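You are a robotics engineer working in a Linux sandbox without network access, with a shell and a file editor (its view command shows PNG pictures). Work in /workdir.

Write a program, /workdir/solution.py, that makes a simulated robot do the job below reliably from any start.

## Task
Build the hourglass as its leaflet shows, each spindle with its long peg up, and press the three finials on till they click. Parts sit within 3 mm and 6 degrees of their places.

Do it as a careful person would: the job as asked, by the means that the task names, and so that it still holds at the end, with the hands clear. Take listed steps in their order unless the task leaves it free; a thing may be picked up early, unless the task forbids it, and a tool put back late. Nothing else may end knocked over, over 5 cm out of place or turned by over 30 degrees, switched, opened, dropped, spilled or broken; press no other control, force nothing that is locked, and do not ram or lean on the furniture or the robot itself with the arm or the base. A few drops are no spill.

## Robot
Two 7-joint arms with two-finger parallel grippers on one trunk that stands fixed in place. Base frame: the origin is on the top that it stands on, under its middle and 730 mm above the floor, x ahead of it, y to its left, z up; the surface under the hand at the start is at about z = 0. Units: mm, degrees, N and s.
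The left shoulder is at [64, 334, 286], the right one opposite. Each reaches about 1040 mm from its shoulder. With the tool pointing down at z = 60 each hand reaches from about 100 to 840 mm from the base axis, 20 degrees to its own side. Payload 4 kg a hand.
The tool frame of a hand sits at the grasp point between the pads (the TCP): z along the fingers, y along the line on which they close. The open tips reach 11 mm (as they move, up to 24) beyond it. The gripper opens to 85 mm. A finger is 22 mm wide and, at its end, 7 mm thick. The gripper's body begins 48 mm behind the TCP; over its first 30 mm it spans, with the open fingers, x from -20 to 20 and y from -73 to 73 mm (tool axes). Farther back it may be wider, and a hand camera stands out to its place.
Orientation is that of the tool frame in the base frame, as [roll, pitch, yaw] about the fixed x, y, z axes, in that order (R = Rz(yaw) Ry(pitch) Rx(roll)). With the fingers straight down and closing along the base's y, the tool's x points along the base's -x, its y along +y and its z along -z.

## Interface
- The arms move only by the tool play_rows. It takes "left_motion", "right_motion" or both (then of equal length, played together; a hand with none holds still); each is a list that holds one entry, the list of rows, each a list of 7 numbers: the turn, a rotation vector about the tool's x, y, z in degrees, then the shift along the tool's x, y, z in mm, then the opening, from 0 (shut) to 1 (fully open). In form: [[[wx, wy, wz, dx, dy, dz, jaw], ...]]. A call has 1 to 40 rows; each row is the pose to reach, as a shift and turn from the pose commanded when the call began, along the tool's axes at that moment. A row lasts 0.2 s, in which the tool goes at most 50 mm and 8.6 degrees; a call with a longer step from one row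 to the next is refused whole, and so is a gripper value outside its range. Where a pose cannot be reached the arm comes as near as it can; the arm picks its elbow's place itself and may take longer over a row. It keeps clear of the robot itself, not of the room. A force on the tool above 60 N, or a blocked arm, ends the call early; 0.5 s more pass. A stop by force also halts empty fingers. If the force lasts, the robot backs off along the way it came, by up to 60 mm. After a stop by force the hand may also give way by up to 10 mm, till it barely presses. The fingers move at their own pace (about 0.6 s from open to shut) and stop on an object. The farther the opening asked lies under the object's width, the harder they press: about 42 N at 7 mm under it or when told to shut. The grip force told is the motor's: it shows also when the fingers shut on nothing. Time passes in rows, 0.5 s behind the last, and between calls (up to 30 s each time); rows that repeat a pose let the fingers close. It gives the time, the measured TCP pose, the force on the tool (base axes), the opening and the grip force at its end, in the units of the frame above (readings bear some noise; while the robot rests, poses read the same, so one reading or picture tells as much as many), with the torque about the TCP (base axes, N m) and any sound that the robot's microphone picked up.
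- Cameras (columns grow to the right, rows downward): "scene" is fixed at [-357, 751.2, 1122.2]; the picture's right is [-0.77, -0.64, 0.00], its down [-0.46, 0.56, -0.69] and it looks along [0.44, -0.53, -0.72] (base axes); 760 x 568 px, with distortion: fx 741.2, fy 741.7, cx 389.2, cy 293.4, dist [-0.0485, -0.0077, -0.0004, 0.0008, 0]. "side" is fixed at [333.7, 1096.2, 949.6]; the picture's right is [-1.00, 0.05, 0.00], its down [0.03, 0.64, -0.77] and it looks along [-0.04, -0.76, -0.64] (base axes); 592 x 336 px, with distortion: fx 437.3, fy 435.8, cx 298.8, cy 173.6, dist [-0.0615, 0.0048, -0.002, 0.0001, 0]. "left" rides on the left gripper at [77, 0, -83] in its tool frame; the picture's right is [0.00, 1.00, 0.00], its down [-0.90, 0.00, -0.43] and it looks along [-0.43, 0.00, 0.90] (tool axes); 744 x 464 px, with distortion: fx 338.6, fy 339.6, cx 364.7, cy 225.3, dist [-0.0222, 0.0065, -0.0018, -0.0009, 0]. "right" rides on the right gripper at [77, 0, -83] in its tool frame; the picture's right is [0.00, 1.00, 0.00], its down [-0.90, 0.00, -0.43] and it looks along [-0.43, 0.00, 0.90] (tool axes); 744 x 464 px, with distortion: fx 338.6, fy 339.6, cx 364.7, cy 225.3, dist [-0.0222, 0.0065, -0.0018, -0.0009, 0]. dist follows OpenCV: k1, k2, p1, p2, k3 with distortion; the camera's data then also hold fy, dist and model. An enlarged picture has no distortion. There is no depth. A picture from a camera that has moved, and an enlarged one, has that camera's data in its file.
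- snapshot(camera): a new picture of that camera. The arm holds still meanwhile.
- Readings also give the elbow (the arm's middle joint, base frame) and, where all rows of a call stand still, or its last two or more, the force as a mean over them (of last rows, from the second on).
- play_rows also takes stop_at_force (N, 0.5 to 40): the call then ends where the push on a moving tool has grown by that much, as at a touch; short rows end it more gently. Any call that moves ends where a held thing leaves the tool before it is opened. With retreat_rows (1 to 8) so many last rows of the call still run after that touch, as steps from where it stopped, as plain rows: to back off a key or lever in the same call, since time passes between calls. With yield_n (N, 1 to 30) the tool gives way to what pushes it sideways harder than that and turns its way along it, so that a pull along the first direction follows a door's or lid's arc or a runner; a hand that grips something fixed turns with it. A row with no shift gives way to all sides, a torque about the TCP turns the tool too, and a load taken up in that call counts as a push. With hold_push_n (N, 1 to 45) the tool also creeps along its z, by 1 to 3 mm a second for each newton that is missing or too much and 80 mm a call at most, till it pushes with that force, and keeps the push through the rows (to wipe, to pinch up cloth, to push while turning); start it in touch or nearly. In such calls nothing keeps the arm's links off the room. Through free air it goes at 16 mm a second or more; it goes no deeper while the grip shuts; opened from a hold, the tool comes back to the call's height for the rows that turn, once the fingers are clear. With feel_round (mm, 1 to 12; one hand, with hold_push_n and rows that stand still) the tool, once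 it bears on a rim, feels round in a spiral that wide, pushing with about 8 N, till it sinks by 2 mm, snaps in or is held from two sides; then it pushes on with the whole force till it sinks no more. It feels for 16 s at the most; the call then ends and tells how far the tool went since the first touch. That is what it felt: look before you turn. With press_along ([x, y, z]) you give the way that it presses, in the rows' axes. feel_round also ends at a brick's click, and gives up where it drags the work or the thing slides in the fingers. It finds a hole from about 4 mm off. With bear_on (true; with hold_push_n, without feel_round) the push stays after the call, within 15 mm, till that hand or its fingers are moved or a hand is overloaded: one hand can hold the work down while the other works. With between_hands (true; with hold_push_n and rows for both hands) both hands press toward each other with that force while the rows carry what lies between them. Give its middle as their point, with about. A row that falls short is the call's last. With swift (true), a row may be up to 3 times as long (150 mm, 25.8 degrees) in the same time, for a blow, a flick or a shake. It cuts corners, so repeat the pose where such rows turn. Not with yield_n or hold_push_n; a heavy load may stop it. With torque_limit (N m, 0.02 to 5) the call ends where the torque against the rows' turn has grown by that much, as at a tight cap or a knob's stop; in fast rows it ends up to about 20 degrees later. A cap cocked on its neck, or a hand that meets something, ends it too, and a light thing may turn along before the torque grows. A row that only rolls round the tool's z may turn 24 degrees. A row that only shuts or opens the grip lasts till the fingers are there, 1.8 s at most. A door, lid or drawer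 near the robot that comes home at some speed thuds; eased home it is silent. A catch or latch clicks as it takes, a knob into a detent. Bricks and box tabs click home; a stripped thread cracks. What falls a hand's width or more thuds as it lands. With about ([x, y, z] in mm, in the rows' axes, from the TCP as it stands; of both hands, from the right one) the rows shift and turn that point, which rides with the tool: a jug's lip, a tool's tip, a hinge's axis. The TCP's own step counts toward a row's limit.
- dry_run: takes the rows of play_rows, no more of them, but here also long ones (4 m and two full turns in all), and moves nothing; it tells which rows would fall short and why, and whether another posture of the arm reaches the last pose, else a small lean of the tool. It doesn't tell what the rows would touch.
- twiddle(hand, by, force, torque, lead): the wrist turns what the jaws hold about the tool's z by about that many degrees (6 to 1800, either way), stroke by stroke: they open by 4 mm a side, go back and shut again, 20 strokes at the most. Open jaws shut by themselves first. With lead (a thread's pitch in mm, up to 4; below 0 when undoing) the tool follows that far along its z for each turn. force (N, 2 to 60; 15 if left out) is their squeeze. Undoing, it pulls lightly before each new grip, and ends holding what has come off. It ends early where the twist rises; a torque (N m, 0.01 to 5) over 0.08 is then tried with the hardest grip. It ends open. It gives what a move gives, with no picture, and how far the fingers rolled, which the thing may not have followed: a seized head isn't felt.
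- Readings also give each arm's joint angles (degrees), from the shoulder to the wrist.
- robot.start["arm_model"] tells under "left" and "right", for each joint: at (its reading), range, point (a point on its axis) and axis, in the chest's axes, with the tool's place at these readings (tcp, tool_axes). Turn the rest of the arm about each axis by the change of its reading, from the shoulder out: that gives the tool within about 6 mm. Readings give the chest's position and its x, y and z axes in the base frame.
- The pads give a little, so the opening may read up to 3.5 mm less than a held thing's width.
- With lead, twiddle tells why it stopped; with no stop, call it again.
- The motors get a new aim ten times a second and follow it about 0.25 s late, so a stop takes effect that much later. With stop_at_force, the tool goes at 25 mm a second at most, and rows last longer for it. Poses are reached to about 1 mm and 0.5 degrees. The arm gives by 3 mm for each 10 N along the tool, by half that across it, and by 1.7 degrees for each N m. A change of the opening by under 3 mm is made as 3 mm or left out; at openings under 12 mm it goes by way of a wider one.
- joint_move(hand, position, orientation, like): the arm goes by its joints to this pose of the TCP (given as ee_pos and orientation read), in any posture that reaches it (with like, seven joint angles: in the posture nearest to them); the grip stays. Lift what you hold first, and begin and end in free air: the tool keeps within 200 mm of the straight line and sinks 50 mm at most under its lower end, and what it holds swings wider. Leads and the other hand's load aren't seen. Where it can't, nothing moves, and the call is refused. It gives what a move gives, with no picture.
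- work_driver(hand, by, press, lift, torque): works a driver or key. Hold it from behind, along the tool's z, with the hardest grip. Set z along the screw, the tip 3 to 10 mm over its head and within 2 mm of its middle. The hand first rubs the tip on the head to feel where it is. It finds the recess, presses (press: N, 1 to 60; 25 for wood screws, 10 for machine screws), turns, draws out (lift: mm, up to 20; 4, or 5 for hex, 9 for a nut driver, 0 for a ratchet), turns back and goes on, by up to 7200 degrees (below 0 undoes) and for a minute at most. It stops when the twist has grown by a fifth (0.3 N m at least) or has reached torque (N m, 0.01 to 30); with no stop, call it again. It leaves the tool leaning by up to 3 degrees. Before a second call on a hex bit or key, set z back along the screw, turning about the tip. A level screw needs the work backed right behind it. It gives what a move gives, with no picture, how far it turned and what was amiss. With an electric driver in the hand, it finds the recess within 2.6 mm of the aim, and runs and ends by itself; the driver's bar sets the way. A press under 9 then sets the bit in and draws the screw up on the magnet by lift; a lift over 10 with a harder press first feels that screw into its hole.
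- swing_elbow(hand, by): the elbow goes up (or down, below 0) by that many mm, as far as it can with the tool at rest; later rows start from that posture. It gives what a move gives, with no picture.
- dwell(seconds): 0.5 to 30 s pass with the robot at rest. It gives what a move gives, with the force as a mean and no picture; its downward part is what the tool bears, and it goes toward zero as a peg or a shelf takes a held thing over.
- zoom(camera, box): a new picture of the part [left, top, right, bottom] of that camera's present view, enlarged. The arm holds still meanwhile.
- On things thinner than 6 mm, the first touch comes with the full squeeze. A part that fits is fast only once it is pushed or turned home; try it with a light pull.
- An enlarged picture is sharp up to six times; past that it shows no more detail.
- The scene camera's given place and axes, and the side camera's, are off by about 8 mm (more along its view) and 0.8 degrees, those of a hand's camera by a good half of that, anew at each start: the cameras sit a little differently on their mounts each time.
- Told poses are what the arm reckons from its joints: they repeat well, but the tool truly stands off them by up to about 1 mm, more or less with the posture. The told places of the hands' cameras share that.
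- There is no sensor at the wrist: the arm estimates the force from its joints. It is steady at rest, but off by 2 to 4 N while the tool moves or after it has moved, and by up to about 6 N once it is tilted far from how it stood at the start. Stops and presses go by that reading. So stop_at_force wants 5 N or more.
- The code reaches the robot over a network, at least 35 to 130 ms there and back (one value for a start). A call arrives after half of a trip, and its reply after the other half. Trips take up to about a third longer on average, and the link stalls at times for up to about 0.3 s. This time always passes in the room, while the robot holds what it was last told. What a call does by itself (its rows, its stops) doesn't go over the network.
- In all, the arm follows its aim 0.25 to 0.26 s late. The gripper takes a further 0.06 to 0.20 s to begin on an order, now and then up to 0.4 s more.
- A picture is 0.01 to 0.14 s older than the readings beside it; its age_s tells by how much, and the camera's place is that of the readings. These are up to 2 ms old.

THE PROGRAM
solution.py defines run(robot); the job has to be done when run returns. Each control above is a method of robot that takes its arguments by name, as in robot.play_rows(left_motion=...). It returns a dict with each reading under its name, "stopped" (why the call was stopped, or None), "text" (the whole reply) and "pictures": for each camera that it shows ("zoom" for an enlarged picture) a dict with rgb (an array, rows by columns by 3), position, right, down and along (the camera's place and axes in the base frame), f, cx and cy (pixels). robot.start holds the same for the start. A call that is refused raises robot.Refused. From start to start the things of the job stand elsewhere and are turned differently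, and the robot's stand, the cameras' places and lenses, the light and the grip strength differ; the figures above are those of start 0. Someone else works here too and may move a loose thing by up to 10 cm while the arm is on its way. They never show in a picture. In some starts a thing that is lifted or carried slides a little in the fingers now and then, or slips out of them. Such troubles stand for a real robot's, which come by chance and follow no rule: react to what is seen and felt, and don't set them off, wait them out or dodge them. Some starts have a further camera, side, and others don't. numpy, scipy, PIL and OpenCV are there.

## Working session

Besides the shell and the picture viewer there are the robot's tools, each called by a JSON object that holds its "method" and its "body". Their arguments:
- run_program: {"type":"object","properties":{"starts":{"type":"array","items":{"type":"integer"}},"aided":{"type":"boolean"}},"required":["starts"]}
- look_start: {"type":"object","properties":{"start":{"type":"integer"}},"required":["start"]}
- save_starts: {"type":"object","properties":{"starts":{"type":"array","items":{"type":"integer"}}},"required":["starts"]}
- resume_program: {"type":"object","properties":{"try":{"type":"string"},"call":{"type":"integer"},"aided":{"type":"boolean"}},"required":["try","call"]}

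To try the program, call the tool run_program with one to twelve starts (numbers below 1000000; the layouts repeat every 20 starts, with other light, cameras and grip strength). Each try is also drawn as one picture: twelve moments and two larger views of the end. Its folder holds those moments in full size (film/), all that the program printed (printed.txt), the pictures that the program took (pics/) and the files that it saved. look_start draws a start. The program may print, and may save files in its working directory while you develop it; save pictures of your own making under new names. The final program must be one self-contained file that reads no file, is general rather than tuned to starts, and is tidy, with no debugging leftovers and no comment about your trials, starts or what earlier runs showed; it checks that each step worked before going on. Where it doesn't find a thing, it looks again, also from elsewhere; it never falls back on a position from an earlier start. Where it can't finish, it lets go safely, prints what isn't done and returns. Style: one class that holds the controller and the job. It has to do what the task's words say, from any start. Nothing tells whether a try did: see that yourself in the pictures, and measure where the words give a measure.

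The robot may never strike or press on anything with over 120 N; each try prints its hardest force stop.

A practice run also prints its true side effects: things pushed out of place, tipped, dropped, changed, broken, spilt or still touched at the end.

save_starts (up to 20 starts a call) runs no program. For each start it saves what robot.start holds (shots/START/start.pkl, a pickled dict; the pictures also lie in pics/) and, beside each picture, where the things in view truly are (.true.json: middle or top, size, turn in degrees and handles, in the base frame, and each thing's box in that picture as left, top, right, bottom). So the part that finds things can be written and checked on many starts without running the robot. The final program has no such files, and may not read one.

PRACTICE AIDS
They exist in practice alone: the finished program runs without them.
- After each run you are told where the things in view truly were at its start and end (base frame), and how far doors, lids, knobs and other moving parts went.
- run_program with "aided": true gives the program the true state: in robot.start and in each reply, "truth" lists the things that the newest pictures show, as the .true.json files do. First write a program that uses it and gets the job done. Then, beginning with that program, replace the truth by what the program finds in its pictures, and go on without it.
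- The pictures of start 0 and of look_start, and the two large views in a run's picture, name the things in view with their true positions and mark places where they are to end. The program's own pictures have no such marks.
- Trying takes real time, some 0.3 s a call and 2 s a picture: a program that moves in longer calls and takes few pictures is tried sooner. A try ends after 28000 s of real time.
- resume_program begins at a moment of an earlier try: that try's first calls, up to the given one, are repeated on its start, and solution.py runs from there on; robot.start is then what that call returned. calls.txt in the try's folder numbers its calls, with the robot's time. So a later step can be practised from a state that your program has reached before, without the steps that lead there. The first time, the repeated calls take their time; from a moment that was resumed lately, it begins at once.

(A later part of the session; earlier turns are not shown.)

```bash
cd /workdir && cat src/40_look.py
```

```text
    # ------------------------------------------------------------------------------------- looking

    def view(self, hand, bodies=None, margin=12):
        """A new view from a hand's camera; given bodies (kind, pose), an enlarged one of them."""
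        if bodies:
            wide, eye = self.robot.start['pictures'][hand], self.tool(hand) @ self.mount[hand]
            size = np.array(np.shape(wide['rgb'])[1::-1])
            points = np.concatenate([carry_over(pose, rings_of(kind)) for kind, pose in bodies])
            pixels = np.clip(project(SimpleNamespace(pose=eye, lens=lens_of(wide)), points), 0, size)
            spare = margin * wide['f'] / np.linalg.norm(points.mean(0) - eye[:3, 3])
            half = size / 2 * np.clip(((np.ptp(pixels, axis=0) + 2 * spare) / size).max(), 0.2, 0.99)
            middle = np.clip((pixels.min(0) + pixels.max(0)) / 2, half, size - half)
            box = np.r_[middle - half, middle + half].astype(int).tolist()
            view = view_of(self.call('zoom', camera=hand, box=box)['pictures']['zoom'])
        else:
            view = view_of(self.call('snapshot', camera=hand)['pictures'][hand])
        view.hand, view.pose, view.slack = hand, self.tool(hand) @ self.mount[hand], CAMERA_SLACK
        view.fingers = [finger for either in HANDS for finger in finger_blocks(self.tool(either), self.width(either))]
        view.balls = [np.concatenate(column) for column in zip(*map(self.arm_now, HANDS))]
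        view.blind = covered_by(view, *view.balls)
        return self.calibrated(view)

    def calibrated(self, view):
        if view.hand in self.correction:
            view = corrected(view, self.correction[view.hand])
            view.slack = CAMERA_SLACK / 1000
        return view

    def in_sight(self, eyes, target):
        """Whether nothing stands between each eye and the target."""
        ways = target + (eyes - target)[:, None] * np.linspace(0.15, 0.9, 30)[:, None]
        clear = np.ones(len(ways), bool)
        for solid in self.solids()[1:]:
            clear &= distance_to_solid(ways, solid).min(1) > 5
        return clear & (self.clutter.query(ways, distance_upper_bound=20)[0].min(1) > 12 if self.clutter else True)

    def watch(self, target, distances, hands, steps=((0, 0, 0),), rolls=range(0, 360, 60), aside=0, earlier=()):
        """Brings a camera to look down at a target, away from earlier eyes, with room for some steps in its own axes."""
        ways = [turn([0, 0, bearing]) @ turn([0, lean, 0]) @ UP for lean in (10, 25, 42) for bearing in range(0, 360, 45)]
        eyes = np.array([target + way * distance for way in ways for distance in distances])
        costs = np.array([angle_between(way, UP) / 2 for way in ways for _ in distances])
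        costs += 100 * ~self.in_sight(eyes, target) + sum(60 * (np.linalg.norm(eyes - eye, axis=1) < 200) for eye in earlier)
        cameras = [pose_of(eye, axes_from(target - eye, [1, 0, 0]) @ turn([0, 0, roll]) @ turn([-10, aside, 0]))
                   for eye in eyes for roll in rolls]
        plans = [self.plan(hand, [[camera @ pose_of(step) @ np.linalg.inv(self.mount[hand]) for step in steps]
                                  for camera in cameras], JAW_SPAN, costs=np.repeat(costs, len(rolls)), least=10)
                 for hand in hands if not self.load[hand]]
        for plan in sorted(filter(None, plans), key=lambda plan: plan.cost + 40 * self.in_the_way(plan)):
            with contextlib.suppress(RuntimeError):
                self.travel(plan)
                self.slide(plan.hand, opening=JAW_SPAN)
                return plan
        return None

    def scan(self, target, distances, hands=HANDS, earlier=()):
        """Three views of a target from places close together, or none if no camera gets there."""
        plan = self.watch(target, distances, hands, ((45, 0, 0), (0, 0, 0), (0, 45, 0)), earlier=earlier)
        if not plan:
            return []
        views = [self.view(plan.hand)]
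        for pose in plan.poses[1:]:
            self.slide(plan.hand, pose, wait=1)
            views.append(self.view(plan.hand))
        return views

    def recognise(self, views, wanted, slack, near=None):
        """The fits of wanted parts to the views, the best first. slack: how far they may be off a rest, up and in tilt."""
        fits, tried = [], []
        for overlap, kind, pose in sightings(views[0], wanted):
            centre = centre_of(kind, pose)
            if near is not None and np.linalg.norm(centre - near) > 140 or self.behind_clutter(views[0], centre):
                continue
            rivals = [rival for rival in tried if np.linalg.norm(centre_of(*rival[:2]) - centre) < 30]
            if len(rivals) > 7 or any(overlap < earlier - 0.15 or other == kind and abs(place[2, 3] - pose[2, 3]) < 1
                                      and angle_between(place[:3, 2], pose[:3, 2]) < 25 for other, place, earlier in rivals):
                continue
            tried.append((kind, pose, overlap))
            if kind in DISCS:
                pose = turned_to_holes(views[0], kind, pose)
            fits.append(fit_part(views, kind, pose, (4, 4, *slack, slack[1], 5), self.screens(centre)))
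        return sorted((fit for fit in fits if fit.evidence > 0), key=lambda fit: -fit.evidence)

    def screens(self, centre):
        """The built parts that may hide what stands at a place."""
        bodies = [(part.kind, part.pose) for part in self.built()]
        return bodies if len(bodies) > 1 and np.linalg.norm(self.foot().pose[:3, 3] - centre) < 300 else []

    def behind_clutter(self, view, centre):
        """Whether clutter covers a place, so that what seems to stand there is a picture on a leaflet."""
        ways = np.linspace([centre, centre], [view.pose[:3, 3], centre + 300 * UP], 60).reshape(-1, 3)
        return bool(self.clutter) and self.clutter.query(ways[ways[:, 2] > 2 * centre[2] + 22])[0].min(initial=99) < 9

    def note_parts(self, scans, wanted, slack):
        """Enters the missing parts that some scans show."""
        fits = [fit for views in scans for fit in self.recognise(views, wanted, slack)]
        for fit in sorted(fits, key=lambda fit: -fit.evidence):
            if fit.kind in self.missing() and not any(overlapping(fit, part) for part in self.parts):
                self.note(fit.kind, at_rest(fit.kind, fit.pose))
        self.sort_cloud()

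    # ---------------------------------------------------------------------- finding room and parts

    def fence_in(self):
        """Draws the hands back. Until more is seen, the arms keep to the room that they take up, high over the table."""
        self.ground = 280
        for hand in HANDS:
            tool = self.tool(hand)
            self.slide(hand, shifted(tool, np.r_[-60 * unit(tool[:2, 3]), 20]), opening=JAW_SPAN)
            self.rise(hand, max(self.ground + 50 - tool[2, 3], 0))
        shoulders = np.array([arm.shoulder for arm in self.arms.values()]), [130, 130]
        centres, radii = (np.concatenate(column) for column in zip(shoulders, *map(self.arm_now, HANDS)))
        reach = centres[:, :2] @ HEADINGS.T + radii[:, None] + 25
        self.walls, self.sills = reach.max(0), reach[centres[:, 2] - radii < SILL_HIGH].max(0)

    def map_room(self, views):
        """Adds what a scan shows to the cloud of things round about. No wall can stand nearer than what two scans show."""
        points = 10 * np.unique(np.round(stereo_points(views[1], views[::2]) / 10), axis=0)
        centres, radii = views[1].balls
        keep = (points[:, 2] > -20) & ((np.linalg.norm(points[:, None] - centres, axis=2) - radii).min(1) > 30)
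        for solid in self.trunk():
            keep &= distance_to_solid(points, solid) > 50
        self.cloud = np.unique(np.r_[self.cloud, points[keep]], axis=0)
        indoors = keep & (points[:, 2] < SILL_LOW) & (np.linalg.norm(points[:, :2] - views[1].pose[:2, 3], axis=1) < 800)
        if len(spots := np.unique(points[indoors, :2], axis=0)) > 20:
            reach, self.farthest = np.sort([np.sort(spots @ HEADINGS.T, axis=0)[-20] - 15, self.farthest], axis=0)
            self.walls, self.sills = np.maximum(self.walls, reach), np.maximum(self.sills, reach - SILL_DEPTH)
        self.sort_cloud()

    def review(self, target):
        """Looks afresh at the clutter round a place."""
        if views := self.scan(target, (330, 400, 470)):
            near = np.linalg.norm((self.cloud - target)[:, :2], axis=1) < 150
            self.cloud = self.cloud[~(near & np.all([shows(view, self.cloud) for view in views], 0))]
            self.map_room(views)

    def sort_cloud(self):
        """What stands tall in the cloud, other than the parts, is clutter to keep clear of."""
        for part in self.parts:
            for bulk in BULK[part.kind]:
                blur = np.where(self.cloud[:, 2] < 90, 65, 32)
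                self.cloud = self.cloud[distance_to_solid(self.cloud, cylinder('', part.pose, *bulk)) > blur]
        tall = self.cloud[self.cloud[:, 2] > 40]
        if len(tall) > 20:
            self.clutter = cKDTree(tall[cKDTree(tall).query_ball_point(tall, 30, return_length=True) > 12])

    def unexplored(self, scans):
        """A spot next to clutter that no scan has shown, if there is one."""
        spots = self.clutter.data if self.clutter else np.zeros((0, 3))
        spots = spots[self.distance_to_walls(spots) > 40]
        spots = np.concatenate([spots + step for step in 80 * np.r_[np.eye(3), -np.eye(3)[:2]]])
        spots = spots[(spots[:, 2] < 330) & (np.linalg.norm(spots, axis=1) < 950)]
        for views in scans:
            spots = spots[~np.all([shows(view, spots) for view in views], 0)]
        return spots[cKDTree(spots).query_ball_point(spots, 150, return_length=True).argmax()] if len(spots) > 60 else None

    def stations(self, scans):
        """Places to scan, with the hands to do it: below each hand, round the table, then what is left to see."""
        for hand in HANDS:
            yield self.tool(hand)[:3, 3] * [1, 1, 0] + [80, 0, 0], [hand]
        for station in STATIONS:
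            yield station, HANDS
        for _ in range(4):
            if (spot := self.unexplored(scans)) is not None:
                yield spot, HANDS

    def take_stock(self, scans):
        """Lists the parts afresh, as they lie before the work begins."""
        self.parts, self.cradle, self.last_seen = [], [], {}
        usual = {kind: rests[:1] for kind, rests in RESTS.items()}
        self.note_parts([list(map(self.calibrated, views)) for views in scans], usual, (0.5, 0.1))

    def survey(self):
        """Looks over the whole table from high up, calibrates the cameras, and reads the parts' places anew."""
        self.fence_in()
        scans = []
        for target, hands in self.stations(scans):
            if views := self.scan(target, (480, 580, 680), hands):
                scans.append(views)
                self.map_room(views)
        self.ground = 0
        self.take_stock(scans)
        for hand in HANDS:
            self.calibrate(hand)
        self.take_stock(scans)

    def views_round(self, hand, part):
        """Enlarged views of a part, each with the camera turned another way, and the pose that each suggests."""
        for roll, distance, aside in ((0, 170, 15), (90, 280, -20), (180, 170, -15), (270, 280, 20)):
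            if self.watch(centre_of(part.kind, part.pose), (distance, distance + 50), [hand],
                          rolls=(roll - 20, roll, roll + 20), aside=aside):
                self.measure_part(hand, part)
                yield self.view(hand, [(part.kind, part.pose)], 25), part.pose

    def calibrate(self, hand):
        """Finds how a camera sits on its mount, from views of one part all round."""
        home, fits = [330, self.arms[hand].shoulder[1] / 2, 0], []
        dislike = {'foot': 0, 'top': 0, 'spindle': 150, 'seat': 300, 'finial': 400, 'glass': 600}
        for part in sorted(self.parts, key=lambda part: np.linalg.norm(part.pose[:3, 3] - home) + dislike[part.kind]):
            with contextlib.suppress(RuntimeError):
                if len(looks := list(self.views_round(hand, part))) > 2:
                    views, poses = zip(*looks)
                    fits += [fit_camera(views, kind, poses) for kind in (DISCS if part.kind in DISCS else [part.kind])]
            if any(fit.share > 0.68 for fit in fits) or len(fits) > 5:
                break
        if not any(fit.share > 0.55 for fit in fits):
            raise RuntimeError(f'the {hand} camera cannot be calibrated')
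        self.correction[hand] = max(fits, key=lambda fit: fit.share).correction

    def lookouts(self, near):
        """Scans of a place from two sides, then round about it, then over the whole table."""
        for hand in HANDS:
            self.park(hand)
        near, eyes = near * [1, 1, 0], []
        around = [near + 200 * turn([0, 0, angle])[:, 0] for angle in (0, 180, 60, 240, 120, 300)]
        for number, target in enumerate([near, near, *around, near] + list(STATIONS)):
            if views := self.scan(target, (330, 400, 470) if number < 9 else (450, 550), earlier=eyes):
                eyes.append(views[0].pose[:3, 3])
                yield views

    def search(self, kind, place):
        """Finds a missing part, however it lies. It may also have fallen into its place."""
        for views in self.lookouts(self.last_seen.pop(kind, np.array([330.0, 0, 0]))):
            floors = [0, CRADLE_FLOOR] + [part.place[2, 3] + BULK[part.kind][0][2] for part in self.built() if part.kind in DISCS]
            rests = [(floor + height, tilt) for floor in floors for height, tilt in RESTS[kind]]
            self.note_parts([views, views[::-1]], {kind: rests}, (4, 6))
            if kind in self.missing() and self.foot() and self.in_place(views, kind, place):
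                self.note(kind, self.foot().pose @ place).place = place
            if kind not in self.missing():
                self.parts[-1].stray = True
                return
        self.vain_searches += 1
        raise RuntimeError(f'a {kind} is nowhere to be seen')

    def find_assembly(self):
        """Finds the foot, with all that is built on it, after it has been moved."""
        disc = max((part for part in self.built() if part.kind in DISCS), key=lambda part: part.place[2, 3])
        bodies = [(part.kind, part.place) for part in self.built()]
        for views in self.lookouts(disc.pose[:3, 3]):
            poses = [fit.pose @ spin(angle) @ np.linalg.inv(disc.place) for angle in (0, 120, 240)
                     for fit in self.recognise(views, {disc.kind: [(disc.place[2, 3], 0)]}, (0.5, 0.1))]
            fits = [fit_bodies(views, bodies, pose, (2, 2, 0.5, 0.1, 0.1, 2)) for pose in poses]
            if fits and (fit := max(fits, key=lambda fit: fit.share)).share > 0.55:
                return self.move_assembly(at_rest('foot', fit.pose))
        self.vain_searches += 1
        raise RuntimeError('the foot is nowhere to be seen')

    # ------------------------------------------------------------------------- measuring close by

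    def measure_part(self, hand, part):
        """Measures a loose part below a hand. One that isn't there is struck off."""
        views, centre = [self.view(hand)], centre_of(part.kind, part.pose)
        rest = part.pose[2, 3], angle_between(part.pose[:3, 2], UP)
        fits = self.recognise(views, {part.kind: [rest]}, (0.3, 0.3), centre)
        fits.append(fit_part(views, part.kind, part.pose, (3, 3, 0.3, 0.3, 0.3, 3), self.screens(centre)))
        fits = [fit for fit in fits if fit.evidence > 0
                and not any(overlapping(fit, other) for other in self.parts if other is not part)]
        if not fits:
            self.strike_off(part)
            raise RuntimeError(f'the {part.kind} is not where it was')
        fit = max(fits, key=lambda fit: fit.share - np.linalg.norm(centre_of(part.kind, fit.pose) - centre) / 1000)
        part.pose = aligned(part.kind, at_rest(part.kind, fit.pose), part.pose)

    def measure_load(self, hand):
        """Measures how a part sits between the fingers: it may have slid or swung."""
        load = self.load[hand]
        views = [self.view(hand, [(load.kind, self.tool(hand) @ load.pose)], 15)]
        tool = self.tool(hand)
        pads = tool @ pose_of([0, 0, tip_reach(GRIP[load.kind][0]) - GRIP[load.kind][2]])
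        slack = (1.5, 0.6, 2.5, 0.5, 3, 1 if load.kind == 'top' else 1e-3)

        def best_of(poses, reaches):
            fits = (fit_part(views, load.kind, pose, slack, reach=reach, frame=pads) for pose in poses for reach in reaches)
            return max(fits, key=lambda fit: fit.evidence)

        def slid(sags, swings):
            return [shifted(nudge(pads, [0, 0, 0, 0, swing, 0]) @ tool @ load.pose, -UP * sag) for sag in sags for swing in swings]

        fit = best_of(slid([0], (0, 5, -5)), (1.2, 3))
        if fit.share < GOOD_SHARE[load.kind]:
            other = best_of(slid((0, -5, 5, 10, 18), (0, 10, -10, 20, -20, 32, -32, 45, -45)), [3])
            fit = other if other.share > fit.share + 0.03 else fit
        if load.kind == 'top':
            for angles in (range(-18, 19, 3), (0, 1, -1)):
                fit = best_of([fit.pose @ spin(angle) for angle in angles], [2])
        if fit.evidence > 0:
            load.pose = np.linalg.inv(tool) @ fit.pose

    def fit_hosts(self, views, kind, others):
        """The fit of the parts that take a part of this kind. others: further bodies that may hide them."""
        hosts = [(part.kind, part.place) for part in self.built() if part.kind in HOSTS[kind] and part.kind != 'glass']
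        others = others + [(part.kind, part.pose) for part in self.built() if part.kind not in HOSTS[kind]]
        return fit_bodies(views, hosts, at_rest('foot', self.foot().pose), (3, 3, 0.5, 0.1, 0.1, 3), others)

    def measure_assembly(self, hand):
        """Measures where the hosts of the held part stand."""
        load = self.load[hand]
        views = [self.view(hand, [(part.kind, part.pose) for part in self.built() if part.kind in HOSTS[load.kind]])]
        fit = self.fit_hosts(views, load.kind, [(load.kind, self.tool(hand) @ load.pose)])
        if fit.share > 0.42:
            self.move_assembly(fit.pose)
        elif not self.foot_confirmed:
            self.find_assembly()
            self.foot_confirmed = True
            raise RuntimeError('the foot had to be looked for')
        self.foot_confirmed = False

    def in_place(self, views, kind, place):
        """Whether the views show a part of this kind in its place."""
        hosts = self.fit_hosts(views, kind, [(kind, self.foot().pose @ place)])
        others = [(part.kind, hosts.pose @ part.place) for part in self.built()]
        fit = fit_part(views, kind, hosts.pose @ place, (0.5, 0.5, 3, 2, 2, 1 if kind == 'top' else 1e-3), others, 2)
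        off = centre_of(kind, fit.pose) - centre_of(kind, hosts.pose @ place)
        return fit.evidence > 0 and np.linalg.norm(off) < 3 and angle_between(fit.pose[:3, 2], UP) < 5
```

```bash
cd /workdir && cat src/50_job.py src/90_run.py; cat dev/harness.py dev/job1.py
```

```text
    # ------------------------------------------------------------------------------------ handling

    def take_plan(self, hand, part, grasp):
        """The best way to come down on a part with a grasp, turned about the part's axis."""
        width, upright = GRIP[part.kind][0], abs(part.pose[2, 2]) > 0.95
        pose = part.pose if upright or part.kind == 'top' else aligned(part.kind, part.pose, pose_of(rotation=turn([0, -90, 0])))
        floor = carry_over(pose, rings_of(part.kind))[:, 2].min() + 1.5
        angles = range(0, 360, 120) if part.kind == 'top' else range(5 * self.setbacks % 15, 360, 15)
        tools = [pose @ spin(angle) @ grasp for angle in angles]
        tools = [shifted(tool, UP * max(floor - lowest_tip(tool, width), 0)) for tool in tools
                 if angle_between(tool[:3, 2], -UP) < 56 and abs(tool[2, 1]) < 0.3]
        costs = np.array([angle_between(tool[:3, 2], -UP) + 100 * abs(tool[2, 1]) for tool in tools])
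        strokes = [[shifted(tool, UP * height) for height in (75, 25, 0)] for tool in tools]
        touch = ['table', 'cradle', part.name] + [other.name for other in self.built() if other.kind in DISCS and floor > 10]
        return self.plan(hand, strokes, width + 18, touch=touch, costs=costs)

    def put_plan(self, hand, load, place):
        """The best way to bring a held part to its place: a look from above, down into it, and away."""
        grasp, depth = np.linalg.inv(load.pose), DEPTH[load.kind]
        width, _, _, lowest = GRIP[load.kind]
        if angle_between(grasp[:3, 2], -UP) > 55 or lowest_tip(grasp, width) < lowest - 1.5:
            return None
        target, outward = self.foot().pose @ place, self.foot().pose[:3, :3] @ place[:3, 3] * [1, 1, 0] / HOLE_CIRCLE
        tools = [target @ spin(angle) @ grasp for angle in range(0, 360, 120 if load.kind == 'top' else 15)]
        tools = [tool for tool in tools if abs(tool[:3, 1] @ outward) < 0.75]
        strokes = []
        for tool in tools:
            aside = 25 * outward if load.kind == 'spindle' else -tool[:3, 0] * [1, 1, 0] * {'top': 45, 'finial': 15}.get(load.kind, 0)
            strokes.append([shifted(tool, step) for step in (aside + UP * (depth + 25), UP * (depth + 5), 0, UP * 75)])
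        costs = np.array([angle_between(tool[:3, 2], -UP) + 15 * (1 - tool[:3, 0] @ outward) for tool in tools])
        if load.kind == 'spindle' and strokes:
            eyes = np.array([(stroke[0] @ self.mount[hand])[:3, 3] for stroke in strokes])
            marks = [carry_over(self.foot().pose @ spin(angle), [58, 0, FOOT_FACE]) for angle in range(0, 360, 45)]
            costs += 120 * np.mean([~self.in_sight(eyes, mark) for mark in marks], 0)
        touch = [part.name for part in self.built() if part.kind in HOSTS[load.kind]]
        return self.plan(hand, strokes, width + 12, load, touch, costs)

    def holding(self, part, grasp):
        return SimpleNamespace(part=part, kind=part.kind, pose=np.linalg.inv(grasp), balks=0)

    def best_grasp(self, hand, part, place):
        """The grasp with which a hand would best put a spindle in its place, and the cost; or None."""
        plans = (self.put_plan(hand, self.holding(part, grasp_on(part.kind, tilt)), place) for tilt in TILTS[:7])
        return next(filter(None, plans), None)

    def fetch(self, kind, place):
        """Picks up a part with the hand and the grasp that lead best to its place."""
        parts = [part for part in self.parts if part.kind == kind and part.place is None]
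        if not parts or kind in self.last_seen:
            return self.search(kind, place)
        parts, offers = [part for part in parts if part.stray] or parts, []
        for (cost, grasp), hand in itertools.product(grasps_on(kind), HANDS):
            if offers and min(offers)[0] < 2 * cost + 60:
                break
            if plans := [(plan, part) for part in parts if (plan := self.take_plan(hand, part, grasp))]:
                plan, part = min(plans, key=lambda offer: offer[0].cost)
                onward = (self.best_grasp(OTHER[hand], part, place) if kind == 'spindle'
                          else self.put_plan(hand, self.holding(part, grasp), place))
                offers.append((cost + plan.cost + (onward.cost if onward else 300), len(offers), plan, part))
        if not offers:
            if self.setbacks % 4 == 3:
                self.review(centre_of(kind, parts[0].pose))
            raise RuntimeError(f'neither hand can get at the {kind}')
        self.take(*min(offers)[2:])

    def take(self, plan, part):
        hand, grasp = plan.hand, np.linalg.inv(part.pose) @ plan.poses[-1]
        self.travel(plan)
        self.slide(hand, opening=plan.opening)
        self.measure_part(hand, part)
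        goal = part.pose @ grasp
        self.as_planned(goal, plan.poses[-1])
        self.slide(hand, shifted(goal, UP * 75))
        if self.lower(hand, goal, 25) > 12 or not self.grip(hand, part):
            self.slide(hand, opening=plan.opening)
            self.rise(hand, 75)
            self.strike_off(part)
            raise RuntimeError(f'the {hand} hand has missed the {part.kind}')
        self.rise(hand, 55)

    def as_planned(self, goal, planned):
        """Insists that a measured goal lies so near to the planned one that the plan still holds."""
        shift, twist = gap_between(planned, goal)
        if np.linalg.norm(shift) > 10 or np.linalg.norm(twist) > 8:
            raise RuntimeError('things have shifted since the move was planned')

    def grip(self, hand, part):
        """Shuts the fingers on a part, and tells whether they have it."""
        self.slide(hand, opening=0, wait=3)
        if abs(self.width(hand) - GRIP[part.kind][0]) > 4:
            return False
        pose = np.linalg.inv(self.tool(hand)) @ part.pose
        across = centre_of(part.kind, pose)[1] if part.kind != 'spindle' else pose[1, 3]
        self.load[hand] = self.holding(part, np.linalg.inv(shifted(pose, [0, -across, 0])))
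        return True

    def let_go(self, hand, opening):
        """Eases off, opens the fingers and leaves the part where it is."""
        load, self.load[hand] = self.load[hand], None
        load.part.pose = self.tool(hand) @ load.pose
        if (push := self.state[hand + '_ft_force'][2]) > 5:
            self.rise(hand, 0.3 * (push - 2))
        self.slide(hand, opening=opening, wait=2)

    def meetings(self, giver, grasp):
        """Pairs of plans by which both hands meet on a spindle, low over the table."""
        taker, load = OTHER[giver], self.load[giver]
        side, foot = np.sign(self.arms[taker].shoulder[1]), self.foot().pose[:3, 3]
        spots = [np.array(spot, float) for spot in itertools.product((250, 330, 410), range(-240, 241, 120), (130, 230, 330))]
        for spot in sorted(spots, key=lambda spot: 3 * spot[2] + abs(spot[1]) + abs(spot[0] - 350) + np.linalg.norm(spot - foot) / 2):
            for axis in ([0, side, 1], [0, side, 1.7], [-0.7, side, 1.3], [0.7, side, 1.3]):
                poses = [pose_of(spot, axes_from(axis, UP)) @ spin(angle) for angle in range(0, 360, 30)]
                tools = [[tool] for pose in poses if (tool := pose @ np.linalg.inv(load.pose))[2, 2] < -0.3]
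                if giving := self.plan(giver, tools, 0, load, least=25):
                    pose = giving.poses[0] @ load.pose
                    across = giving.poses[0][:3, 2]
                    strokes = [[shifted(pose_of(pose[:3, 3], axes_from(pose[:3, 2], np.cross(across, pose[:3, 2]) * way)) @ grasp,
                                        pose[:3, 2] * back) for back in (70, 35, 0)] for way in (1, -1)]
                    centres, radii, _ = self.balls(giver, giving.track, 40, None)
                    if taking := self.plan(taker, strokes, 40, other=(centres[0], radii), least=5):
                        yield giving, taking

    def hand_over(self, giver, place):
        """Passes a spindle to the other hand, which takes it from its upper end. Tells whether that is possible."""
        taker, load = OTHER[giver], self.load[giver]
        onward = self.best_grasp(taker, load.part, place)
        if not onward or abs(load.pose[2, 2]) > 0.6:
            return False
        pairs = list(itertools.islice(self.meetings(giver, np.linalg.inv(onward.load.pose)), 6))
        if not pairs:
            return False
        giving, taking = min(pairs, key=lambda pair: pair[0].cost + pair[1].cost)
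        grasp = np.linalg.inv(giving.poses[0] @ load.pose) @ taking.poses[-1]
        self.travel(giving)
        self.travel(taking, make_room=False)
        self.slide(taker, opening=40)
        self.measure_load(giver)
        load.part.pose = self.tool(giver) @ load.pose
        goal = load.part.pose @ grasp
        self.as_planned(goal, taking.poses[-1])
        before = shifted(goal, load.part.pose[:3, 2] * 55)
        self.slide(taker, before)
        if self.slide(taker, goal, pace=5, stop_at_force=10)['stopped'] or not self.grip(taker, load.part):
            self.slide(taker, opening=40)
            self.slide(taker, before, pace=15)
            raise RuntimeError(f'the {taker} hand has missed the spindle')
        self.load[giver] = None
        self.slide(giver, opening=40, wait=2)
        self.slide(giver, self.tool(giver) @ pose_of([0, 0, -70]), pace=20)
        return True

    def set_down(self, hand):
        """Sets a held part on a free spot between the arms, upright if it can, so that it may be taken anew."""
        load = self.load[hand]
        spots = np.array(list(itertools.product(range(220, 461, 60), range(-240, 241, 60), [40])), float)
        free = np.min([distance_to_solid(spots, solid) for solid in self.solids()[1:]], 0)
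        free = np.minimum(free, self.clutter.query(spots)[0]) if self.clutter else free
        dislike = np.linalg.norm(spots - [330, 0, 40], axis=1) / 8 + np.maximum(140 - free, 0)
        rests, targets, costs = [(9, 90), (20, 80)] if load.kind == 'spindle' else RESTS[load.kind], [], []
        for spot, cost in zip(spots[np.argsort(dislike)[:8]], np.sort(dislike)):
            for (height, tilt), heading in itertools.product(rests, range(0, 360, 30)):
                for roll in range(0, 360, 180) if 0 < tilt < 180 else [0]:
                    rest = pose_of(UP * height, turn([0, 0, heading]) @ turn([0, tilt, 0]))
                    tool = aligned_grasp(rest, roll, load)
                    if angle_between(tool[:3, 2], -UP) < (82 if load.kind == 'spindle' else 66):
                        targets.append(shifted(tool, (spot - centre_of(load.kind, rest)) * [1, 1, 0]))
                        costs.append(cost + 2 * tilt + 20 * height * (load.kind == 'spindle') + 30 * rest[0, 2])
        plan = self.plan(hand, [[shifted(tool, UP * height) for height in (40, 0, 75)] for tool in targets],
                         GRIP[load.kind][0] + 16, load, ['table'], np.array(costs))
        if not plan:
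            raise RuntimeError(f'there is no spot to set the {load.kind} on')
        target = plan.poses[1] @ load.pose
        self.travel(plan)
        self.measure_load(hand)
        goal = target @ np.linalg.inv(load.pose)
        self.as_planned(goal, plan.poses[1])
        self.lower(hand, goal, 15, 4)
        self.let_go(hand, plan.opening)
        load.part.pose = target
        self.rise(hand, 75)

    # ------------------------------------------------------------------------------------ building

    def insert(self, plan, place):
        """Lowers a held part into its place, lets go of it and looks whether it sits there."""
        hand, load, part = plan.hand, plan.load, plan.load.part
        turned_place = np.linalg.inv(self.foot().pose) @ plan.poses[2] @ load.pose
        self.travel(plan)
        self.slide(hand)
        self.measure_load(hand)
        self.measure_assembly(hand)
        goal, depth = self.foot().pose @ turned_place @ np.linalg.inv(load.pose), DEPTH[load.kind]
        self.as_planned(goal, plan.poses[2])
        clicks, enough = self.clicks, min(depth / 2, 4.5)
        if self.lower(hand, goal, depth + 5, 6) > enough and self.clicks == clicks:
            self.bear_down(hand, 10, feel_round=3)
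            if self.tool(hand)[2, 3] - goal[2, 3] > enough and self.clicks == clicks:
                load.balks += 1
                self.slide(hand, shifted(goal, UP * (depth + 25)), pace=10)
                raise RuntimeError(f'the {load.kind} does not go in')
        if load.kind == 'finial':
            self.press(hand, clicks, (15, 25))
        self.let_go(hand, plan.opening)
        self.rise(hand, 75)
        part.clicked = load.kind == 'finial' and self.clicks > clicks
        if not part.clicked and not self.in_place([self.view(hand, [(load.kind, part.pose)], 45)], load.kind, place):
            self.strike_off(part)
            raise RuntimeError(f'the {load.kind} is not seen in its place')
        part.place, part.pose = place, self.foot().pose @ place

    def press(self, hand, clicks, pushes):
        """Presses down on one spot, harder and harder, till more than so many clicks have been heard."""
        spot = self.tool(hand)
        for push in pushes:
            if self.clicks == clicks:
                self.bear_down(hand, push, shifted(spot, UP * (self.tool(hand)[2, 3] - spot[2, 3])))

    def press_home(self, part):
        """Presses a finial that sits on its peg with the tips of the shut fingers."""
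        tips = [pose_of(part.pose[:3, 3] + UP * BULK['finial'][0][2]) @ spin(angle) @ pose_of(rotation=turn([180, tilt, 0]))
                for angle in range(0, 360, 30) for tilt in (0, 10, -10)]
        strokes = [[shifted(tip @ pose_of([0, 0, -tip_reach(0)]), UP * height) for height in (45, 0)] for tip in tips]
        plans = [self.plan(hand, strokes, 0, touch=[part.name], costs=np.tile([0, 30, 30], 12)) for hand in HANDS]
        if not any(plans):
            raise RuntimeError('neither hand can get at the finial')
        plan, clicks = min(filter(None, plans), key=lambda plan: plan.cost), self.clicks
        self.travel(plan)
        self.slide(plan.hand, opening=0, wait=2)
        self.lower(plan.hand, plan.poses[1], 15, 5)
        self.press(plan.hand, clicks, (15, 25, 35, 45))
        self.rise(plan.hand, 60)
        part.clicked = self.clicks > clicks
        if not part.clicked:
            raise RuntimeError('the finial does not click')

    def advance(self, kind, place):
        """Does the next thing that a step of the leaflet needs."""
        hand = next((hand for hand in HANDS if self.load[hand]), None)
        if not self.foot():
            self.search('foot', np.eye(4))
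        elif not hand:
            self.fetch(kind, place)
        elif self.load[hand].balks < 3 and (plan := self.put_plan(hand, self.load[hand], place)):
            self.insert(plan, place)
        elif kind != 'spindle' or not self.hand_over(hand, place):
            self.set_down(hand)

    def persist(self, attempts, done, action, *arguments):
        """Repeats an action, whatever setbacks it meets, till something is done. Tells whether it is."""
        self.setbacks = 0
        for _ in range(attempts):
            if done():
                break
            try:
                action(*arguments)
            except (RuntimeError, self.robot.Refused) as setback:
                self.setbacks += 1
                print(f'Setback: {setback}.')
        return done()

    def build(self):
        self.survey()
        for kind, place in LEAFLET:
            self.persist(ATTEMPTS, lambda: self.part_at(place) or self.vain_searches > 2, self.advance, kind, place)
            if not (part := self.part_at(place)):
                return
            if kind == 'finial':
                self.persist(3, lambda: part.clicked, self.press_home, part)

    def undone(self):
        return [kind for kind, place in LEAFLET
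                if not (part := self.part_at(place)) or kind == 'finial' and not part.clicked]

    def finish(self):
        """Sets down what is still held, takes the hands away and tells how the job stands."""
        for hand in HANDS:
            self.persist(5, lambda: not self.load[hand], self.set_down, hand)
            self.persist(3, lambda: self.tool(hand)[2, 3] > 350, self.park, hand)
        print('Not done: ' + ', '.join(self.undone()) + '.' if self.undone() else 'The hourglass is built.')


def run(robot):
    builder = HourglassBuilder(robot)
    try:
        builder.build()
    except (RuntimeError, robot.Refused) as trouble:
        print(f'Giving up: {trouble}.')
    finally:
        builder.finish()


import pickle,time,sys,traceback
np.set_printoptions(precision=2,suppress=True,linewidth=170)
KIND={'hourglass foot':'foot','cork seat':'seat','sand glass':'glass','knobbed hourglass top':'top','turned spindle':'spindle','acorn finial':'finial'}
MID={'foot':11,'seat':7,'glass':72,'top':16,'spindle':7.5,'finial':12.5}
class Logged(HourglassBuilder):
    n=0; verbose=True
    def __init__(self,robot):
        super().__init__(robot); self.meta=[]; self.tag=''; self.real={}; self.moves=[]
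    def call(self,control,**a):
        h=a.get('hand') or ('left' if 'left_motion' in a else 'right' if 'right_motion' in a else None); t=time.time(); q0=h and self.posture(h); w0=h and self.width(h)
        try: return super().call(control,**a)
        except self.robot.Refused as e:
            print('   REFUSED',control,str(e)[:150]); h=None; self.n-=1; raise
        finally:
            self.n+=1; S=self.state; self.real[control]=self.real.get(control,0)+time.time()-t
            if h:
                self.n+=0; self.moves.append((self.n,control,h,q0,self.posture(h),max(w0,self.width(h)),S['t']))
                extra=[l[:110] for l in S['text'].split('\n') if not l.startswith(('t:','left_','right_','chest','truth','head pan','force stops so','stops so')) and 'joints allow' not in l]
                print(f"  #{self.n} {control[:1]}{h[0]} t{S['t']:.0f}",*S[h+'_ee_pos'],'F',*S[h+'_ft_force'],'w',S[h+'_width'],f'({time.time()-t:.0f}s)',*extra)
    def view(self,hand,*a,**k):
        v=super().view(hand,*a,**k); v.n=self.n
        self.meta.append(dict(n=self.n,tag=self.tag,hand=hand,pose=v.pose,lens=v.lens,slack=v.slack,tool=self.tool(hand),fingers=v.fingers,balls=v.balls,truth=self.state.get('truth'),parts=[(p.kind,p.pose.copy(),p.place is not None) for p in self.parts],load=self.load[hand] and (self.load[hand].part.kind,self.load[hand].pose.copy())))
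        return v
    def true_off(self,kind,pose):
        self.known=getattr(self,'known',{})
        ts=[t for t in self.state.get('truth') or [] if KIND.get(t['name'])==kind]
        if not ts: return 'untold'
        c=carry_over(pose,[0,0,MID[kind]]); t=min(ts,key=lambda t:np.linalg.norm(t['centre']-c)); s=f"off {np.round(c-t['centre'],1)}"
        if kind in('foot','top'): s+=f" yaw {(yaw_of(pose)-t['yaw']-90+60)%120-60:.1f}"
        if kind=='spindle' and abs(pose[2,2])<.5: s+=f" yaw {(np.degrees(np.arctan2(pose[1,2],pose[0,2]))-t['yaw']-90+180)%360-180:.1f}"
        return s+f" tilt {angle_between(pose[:3,2],UP):.1f}/{t['tilt']}"
def logged_run(cls,robot):
    t=time.time(); out=sys.stdout; sys.stdout=open('log.txt','w',buffering=1); d=cls(robot)
    try: m=d.job()
    except Exception as e: traceback.print_exc(file=sys.stdout); m=repr(e)
    pickle.dump(d.meta,open('meta.pkl','wb')); pickle.dump(dict(moves=d.moves,arms=d.arms,walls=d.walls,sills=d.sills,cloud=d.cloud,clutter=d.clutter and d.clutter.data),open('moves.pkl','wb')); print({k:round(v) for k,v in d.real.items()})
    sys.stdout.close(); sys.stdout=out; print(m,'real',round(time.time()-t),'cpu',round(time.process_time()))


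def _wrap(name):
    def f(self,*a,**k):
        desc=' '.join(x if isinstance(x,str) else getattr(x,'name',None) or getattr(x,'hand','') for x in a if not isinstance(x,(list,np.ndarray,dict,tuple)))
        print(f'> {name} {desc}'); old,self.tag=self.tag,name; t=time.process_time()
        try: return getattr(super(Dev,self),name)(*a,**k)
        finally: self.tag=old
    return f
_fit_part=fit_part; LAST=[]
def fit_part(*a,**k):
    f=_fit_part(*a,**k); LAST.append(f); return f
_fit_camera=fit_camera
def fit_camera(*a):
    f=_fit_camera(*a); print('   camera',f.kind,f'{f.share:.2f}',f.correction); return f
class Dev(Logged):
    for _n in 'calibrate search find_assembly fetch take hand_over set_down insert press_home park'.split(): locals()[_n]=_wrap(_n)
    def note(self,kind,pose):
        p=super().note(kind,pose); print('   noted',p.name,centre_of(kind,pose),self.true_off(kind,pose)); return p
    def measure_part(self,hand,part):
        old=part.pose; del LAST[:]
        try: super().measure_part(hand,part)
        finally: print('   PART',part.kind,'shares',*[f'{f.share:.2f}' for f in LAST],'moved',part.pose[:3,3]-old[:3,3],self.true_off(part.kind,part.pose))
    def measure_load(self,hand):
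        L=self.load[hand]; old=L.pose; del LAST[:]
        super().measure_load(hand)
        print('   LOAD',L.kind,f'share {max(f.share for f in LAST[:6]):.2f} best {max(f.share for f in LAST):.2f} n {LAST[0].count}','moved',centre_of(L.kind,L.pose)-centre_of(L.kind,old),f'{angle_between(L.pose[:3,2],old[:3,2]):.1f}',self.true_off(L.kind,self.tool(hand)@L.pose))
    def fit_hosts(self,views,kind,others):
        old=self.foot().pose; f=super().fit_hosts(views,kind,others)
        print('   HOSTS',kind,f'share {f.share:.2f} n {f.count}','moved',f.pose[:3,3]-old[:3,3],f'{yaw_of(f.pose)-yaw_of(old):.1f}',self.true_off('foot',f.pose)); return f
    def in_place(self,views,kind,place):
        r=super().in_place(views,kind,place); f=LAST[-1]
        print('   PLACED',kind,r,f'share {f.share:.2f} n {f.count} tilt {angle_between(f.pose[:3,2],UP):.1f}',self.true_off(kind,f.pose)); return r
    def lower(self,hand,goal,*a):
        r=super().lower(hand,goal,*a); print('   lowered, left',self.tool(hand)[:3,3]-goal[:3,3]); return r
    def job(self):
        try: self.build()
        finally: self.finish()
        undone=self.undone()
        return f"undone {undone} sim {self.state['t']:.0f} calls {self.n} setbacks {open('log.txt').read().count('Setback')}"
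def run(robot): logged_run(Dev,robot)
```

```bash
cd /workdir && cat dev/t19.py dev/state.py dev/show.py dev/ed.py; cat dev/sim.py
```

```text
# what the search would take for a part in the survey scans
import sys; sys.path[:0]=['.','dev']
from sim import *
for r in sys.argv[1:]:
    s=int(r.split('start')[1])%20; meta=pickle.load(open(r+'/meta.pkl','rb')); k=next((i for i,m in enumerate(meta) if m['tag']!=''),len(meta))
    V=load_run(r,lambda m:m['n']<=meta[k-1]['n']); B=S.HourglassBuilder(Fake(S,s)); T=layout(s)
    D=pickle.load(open(r+'/stereo.pkl','rb')); it=iter(D); S.stereo_points=lambda *a:next(it)['old']
    scans=[V[i:i+3] for i in range(0,len(V)-2,3)]
    for vs in scans: B.map_room(vs)
    for k,p in T: B.note(k,p)
    B.sort_cloud(); out=[]
    for vs in scans:
        wanted={k:[(f+h,t) for f in (0,22,186 if k=='top' else 178) for h,t in S.RESTS[k]] for k in S.RESTS if k!='foot'}
        for kind in wanted:
            for f in B.recognise(vs,{kind:wanted[kind]},(4,6)):
                c=S.centre_of(kind,f.pose); d,k2,q=min(((np.linalg.norm(c-S.centre_of(k2,q)),k2,q) for k2,q in T),key=lambda x:x[0])
                out.append(dict(run=r,kind=kind,share=f.share,count=f.count,ev=f.evidence,c=c,d=d,near=k2,tilt=S.angle_between(f.pose[:3,2],S.UP),cl=B.clutter.query(c)[0],ov=any(S.overlapping(f,p) for p in B.parts),n=vs[0].m['n'],pose=f.pose))
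            pickle.dump(out,open(r+'/search.pkl','wb')); print(r,kind,len(out),round(time.process_time()),flush=True)
"""Rebuilds the controller's state at the end (or at call n) of a logged run, on the kinematic stand-in."""
from vis import *
from fake import Fake
from scipy.spatial import cKDTree
def rebuild(r,n=10**9,cls=None):
    r='runs/'+r; s=int(r.split('start')[1]); F=Fake(S,s%20); B=(cls or S.HourglassBuilder)(F)
    d=pickle.load(open(r+'/moves.pkl','rb')); meta=[m for m in pickle.load(open(r+'/meta.pkl','rb')) if m['n']<=n]
    B.walls,B.sills,B.cloud=d['walls'],d['sills'],d['cloud']; B.clutter=cKDTree(d['clutter']) if d['clutter'] is not None else None
    for m in d['moves']:
        if m[0]<=n: F.set(m[2],m[4]); F.st[m[2]+'_width']=m[5]; B.jaw[m[2]]=min(m[5],85)
    B.state.update(F.st)
    first=next(m for m in meta if m['tag'] not in('','calibrate','park'))
    for k,p,b in first['parts']:
        if k=='spindle': B.note(k,p)
    B.parts=[]; cr=list(B.cradle)
    for k,p,b in meta[-1]['parts']: B.note(k,p).built=b
    B.cradle=cr; foot=B.foot()
    for p in B.parts:
        if p.built and p is not foot: p.place=min((pl for k,pl in S.LEAFLET if k==p.kind),key=lambda pl:np.linalg.norm((foot.pose@pl-p.pose)[:3,3]))
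    B.meta,B.moves=meta,d['moves']
    return B
def why(B,hand,postures,opening,load=None,touch=()):
    c,r,tips=B.balls(hand,postures,opening,load); out={'walls':(B.distance_to_walls(c)-r)}
    for so in B.solids():
        if load and so[0]==load.part.name: continue
        g=S.distance_to_solid(c,so)-r
        if so[0] in touch: g[:,tips]=999
        if so[0]==hand: g[:,:8]=999
        out[so[0]]=np.minimum(out.get(so[0],999),g)
    if B.clutter: out['clutter']=B.clutter.query(c)[0]-r-8
    own=np.full(c.shape[:2],999.); own[:,12:]=(np.linalg.norm(c[:,12:,None]-c[:,None,:3],axis=3)-r[12:,None]-r[:3]).min(2); out['own']=own
    return [sorted((round(g[i].min()),k,int(g[i].argmin())) for k,g in out.items())[:3] for i in range(len(c))]
import sys; sys.path[:0]=['.','dev']
from vis import *
r=sys.argv[1]; ns=[int(a) for a in sys.argv[2:]]
vs=load_run('runs/'+r,lambda m:m['n'] in ns)
ims=[]
for v in vs:
    m=v.m; bodies=[(k,p) for k,p,b in m['parts'] if b]
    scr=[(m['load'][0],m['tool']@m['load'][1])] if m['load'] else []
    im=draw(v,bodies+scr) if bodies+scr else bgr(v)
    cv2.putText(im,f"{m['n']} {m['tag']}",(5,20),0,.6,(255,0,0),2); ims.append(fitbox(im,744,464))
W=2; H=(len(ims)+1)//2; out=np.zeros((464*H,744*min(W,len(ims)),3),np.uint8)
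for i,im in enumerate(ims): out[i//2*464:i//2*464+im.shape[0],i%2*744:i%2*744+im.shape[1]]=im
cv2.imwrite('v/show.png',out)
def sub(f,a,b):
    f=f if '/' in f else __import__('glob').glob(f'/workdir/src/{f}*.py')[0]
    s=open(f).read(); assert s.count(a)==1,(f,s.count(a),a); open(f,'w').write(s.replace(a,b))
def between(f,a,b,new):
    f=f if '/' in f else __import__('glob').glob(f'/workdir/src/{f}*.py')[0]
    s=open(f).read(); i=s.index(a); j=s.index(b,i+1) if b else len(s); open(f,'w').write(s[:i]+new+s[j:])
"""The job's logic and planning on the kinematic stand-in, with perfect sight and with injected troubles."""
import sys; sys.path[:0]=['.','dev']
from state import *
import io,contextlib
RUN={}
for r in sorted(glob.glob('runs/01[2-9]_*/moves.pkl')):
    if 'walls' in pickle.load(open(r,'rb')) and '013_' not in r and '015_start30' not in r: RUN[int(r.split('start')[1].split('/')[0])%20]=r
RUN.setdefault(10,'runs/015_start30/moves.pkl')
def layout(s):
    T=true_parts(s); r=RUN[s].replace('moves','meta'); seen=[m for m in pickle.load(open(r,'rb'))if m['parts']]
    for m in seen[::-1]:
        if len(m['parts'])==10 and sum(b for k,p,b in m['parts'])==1:
            for k,p,b in m['parts']:
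                if sum(kk==k for kk,_ in T)<S.COUNTS[k] and all(np.linalg.norm((p-q)[:3,3])>30 for kk,q in T): T.append((k,p))
    return T
class Sim(S.HourglassBuilder):
    def __init__(s,lay,seed,pdrop=0,pmove=0):
        super().__init__(Fake(S,lay)); s.lay=lay; s.rng=np.random.default_rng(seed); s.pdrop,s.pmove=pdrop,pmove; s.events=[]; s.fallen=[]; s.fuse=None
    def survey(s):
        d=pickle.load(open(RUN.get(s.lay),'rb')); s.fence_in(); s.ground=0; s.walls,s.sills,s.cloud=d['walls'],d['sills'],d['cloud']
        if s.lay==10: s.walls=np.minimum(s.walls,pickle.load(open(RUN[8],'rb'))['walls']); s.sills=s.walls-80
        for k,p in layout(s.lay): s.note(k,p)
        s.sort_cloud()
    def free(s,kind,pose,me=None,gap=0):
        B=np.array(S.part_balls(kind)); c=S.carry_over(pose,B[:,:3]); r=B[:,3]-1
        names=[p.name for p in (s.built() if me is s.foot() else [me] if me else [])]+['table']
        ok=all((S.distance_to_solid(c,so)-r).min()>gap for so in s.solids() if so[0] not in names)
        return ok and s.distance_to_walls(c).min()>30 and (not s.clutter or s.clutter.query(c)[0].min()>55) and c[:,0].min()>-20
    def call(s,control,**a):
        if control=='play_rows':
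            rep=s.robot.play_rows(**a)
            for h in S.HANDS:
                if s.load[h]: s.robot.st[h+'_width']=S.GRIP[s.load[h].kind][0]
            s.state.update(s.robot.st); return dict(rep)
        r=super().call(control,**a); h=a.get('hand')
        if h and s.load[h] and s.fuse is not None:
            s.fuse-=1
            if s.fuse<0:
                L=s.load[h]; s.fuse=None; at=S.centre_of(L.kind,s.tool(h)@L.pose); s.load[h]=None; L.part.pose=s.tool(h)@L.pose; s.strike_off(L.part)
                rests=S.RESTS[L.kind][L.kind=='spindle':]
                for n in range(999):
                    ht,tilt=rests[s.rng.integers(len(rests))]; p=S.pose_of(S.UP*ht,S.turn([0,0,s.rng.uniform(0,360)])@S.turn([0,tilt,0]))
                    p=S.shifted(p,(at-S.centre_of(L.kind,p)+s.rng.normal(0,30+n,3))*[1,1,0])
                    if s.free(L.kind,p): break
                s.fallen.append((L.kind,p)); s.events.append(f'drop {L.kind} {S.centre_of(L.kind,p)[:2].round()} tilt {tilt}'); s.robot.st[h+'_width']=0
                raise RuntimeError('slipped')
        return r
    def grip(s,hand,part):
        s.jaw[hand]=0; s.state[hand+'_width']=s.robot.st[hand+'_width']=S.GRIP[part.kind][0]
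        s.load[hand]=SimpleNamespace(part=part,kind=part.kind,pose=np.linalg.inv(s.tool(hand))@part.pose)
        s.fuse=s.rng.integers(3) if s.rng.random()<s.pdrop else None
        return True
    def shove(s,part):
        if s.rng.random()<s.pmove:
            for n in range(99):
                p=S.shifted(part.pose,S.turn([0,0,s.rng.uniform(0,360)])[:,0]*s.rng.uniform(50,100))
                if s.free(part.kind,p,part,20 if part.kind!='foot' else 70):
                    s.events.append(f'move {part.kind} {p[:2,3].round()}'); part.pose=p
                    if part.kind=='foot': s.move_assembly(p)
                    raise RuntimeError('moved')
    def view(s,*a,**k): pass
    def scan(s,target,distances,hands=S.HANDS,earlier=()):
        s.watch(target,distances,hands,((45,0,0),(0,0,0),(0,45,0)),earlier=earlier); return []
    def measure_part(s,hand,part):
        if part.kind!='spindle': s.shove(part)
    def measure_load(s,hand): pass
    def measure_assembly(s,hand):
        if len(s.built())==1: s.shove(s.foot())
    def in_place(s,*a): return True
    def lower(s,hand,goal,*a): s.slide(hand,goal); return 0
    def press(s,*a): s.clicks+=1
    def search(s,kind,place):
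        for h in S.HANDS: s.park(h)
        s.scan(s.last_seen.pop(kind,np.zeros(3))*[1,1,0],(330,400,470)); s.note(*s.fallen.pop()).stray=True
    def persist(s,attempts,done,action,*a):
        def act(*a):
            try: action(*a)
            except RuntimeError as e:
                if str(e) not in('slipped','moved'): s.events.append(str(e))
                raise
        return super().persist(attempts,done,act,*a)
    def set_down(s,hand): s.events.append('set '+s.load[hand].kind); super().set_down(hand)
def brief(ev): return '; '.join(k+(f' x{n}' if (n:=len(list(g)))>1 else '') for k,g in S.itertools.groupby(ev))
if __name__=='__main__':
    pd,pm=float(sys.argv[1]),float(sys.argv[2])
    for seed in map(int,sys.argv[3:]):
        t=time.process_time(); B=Sim(seed%20,seed,pd,pm)
        with contextlib.redirect_stdout(io.StringIO()): B.build(); u=B.undone(); B.finish()
        print(seed,'FAIL '+u[0] if u else 'ok',f'{time.process_time()-t:.0f}s',brief(B.events)[-420:] if u or len(B.events)<1 or os.environ.get('V') else len(B.events),flush=True)
```

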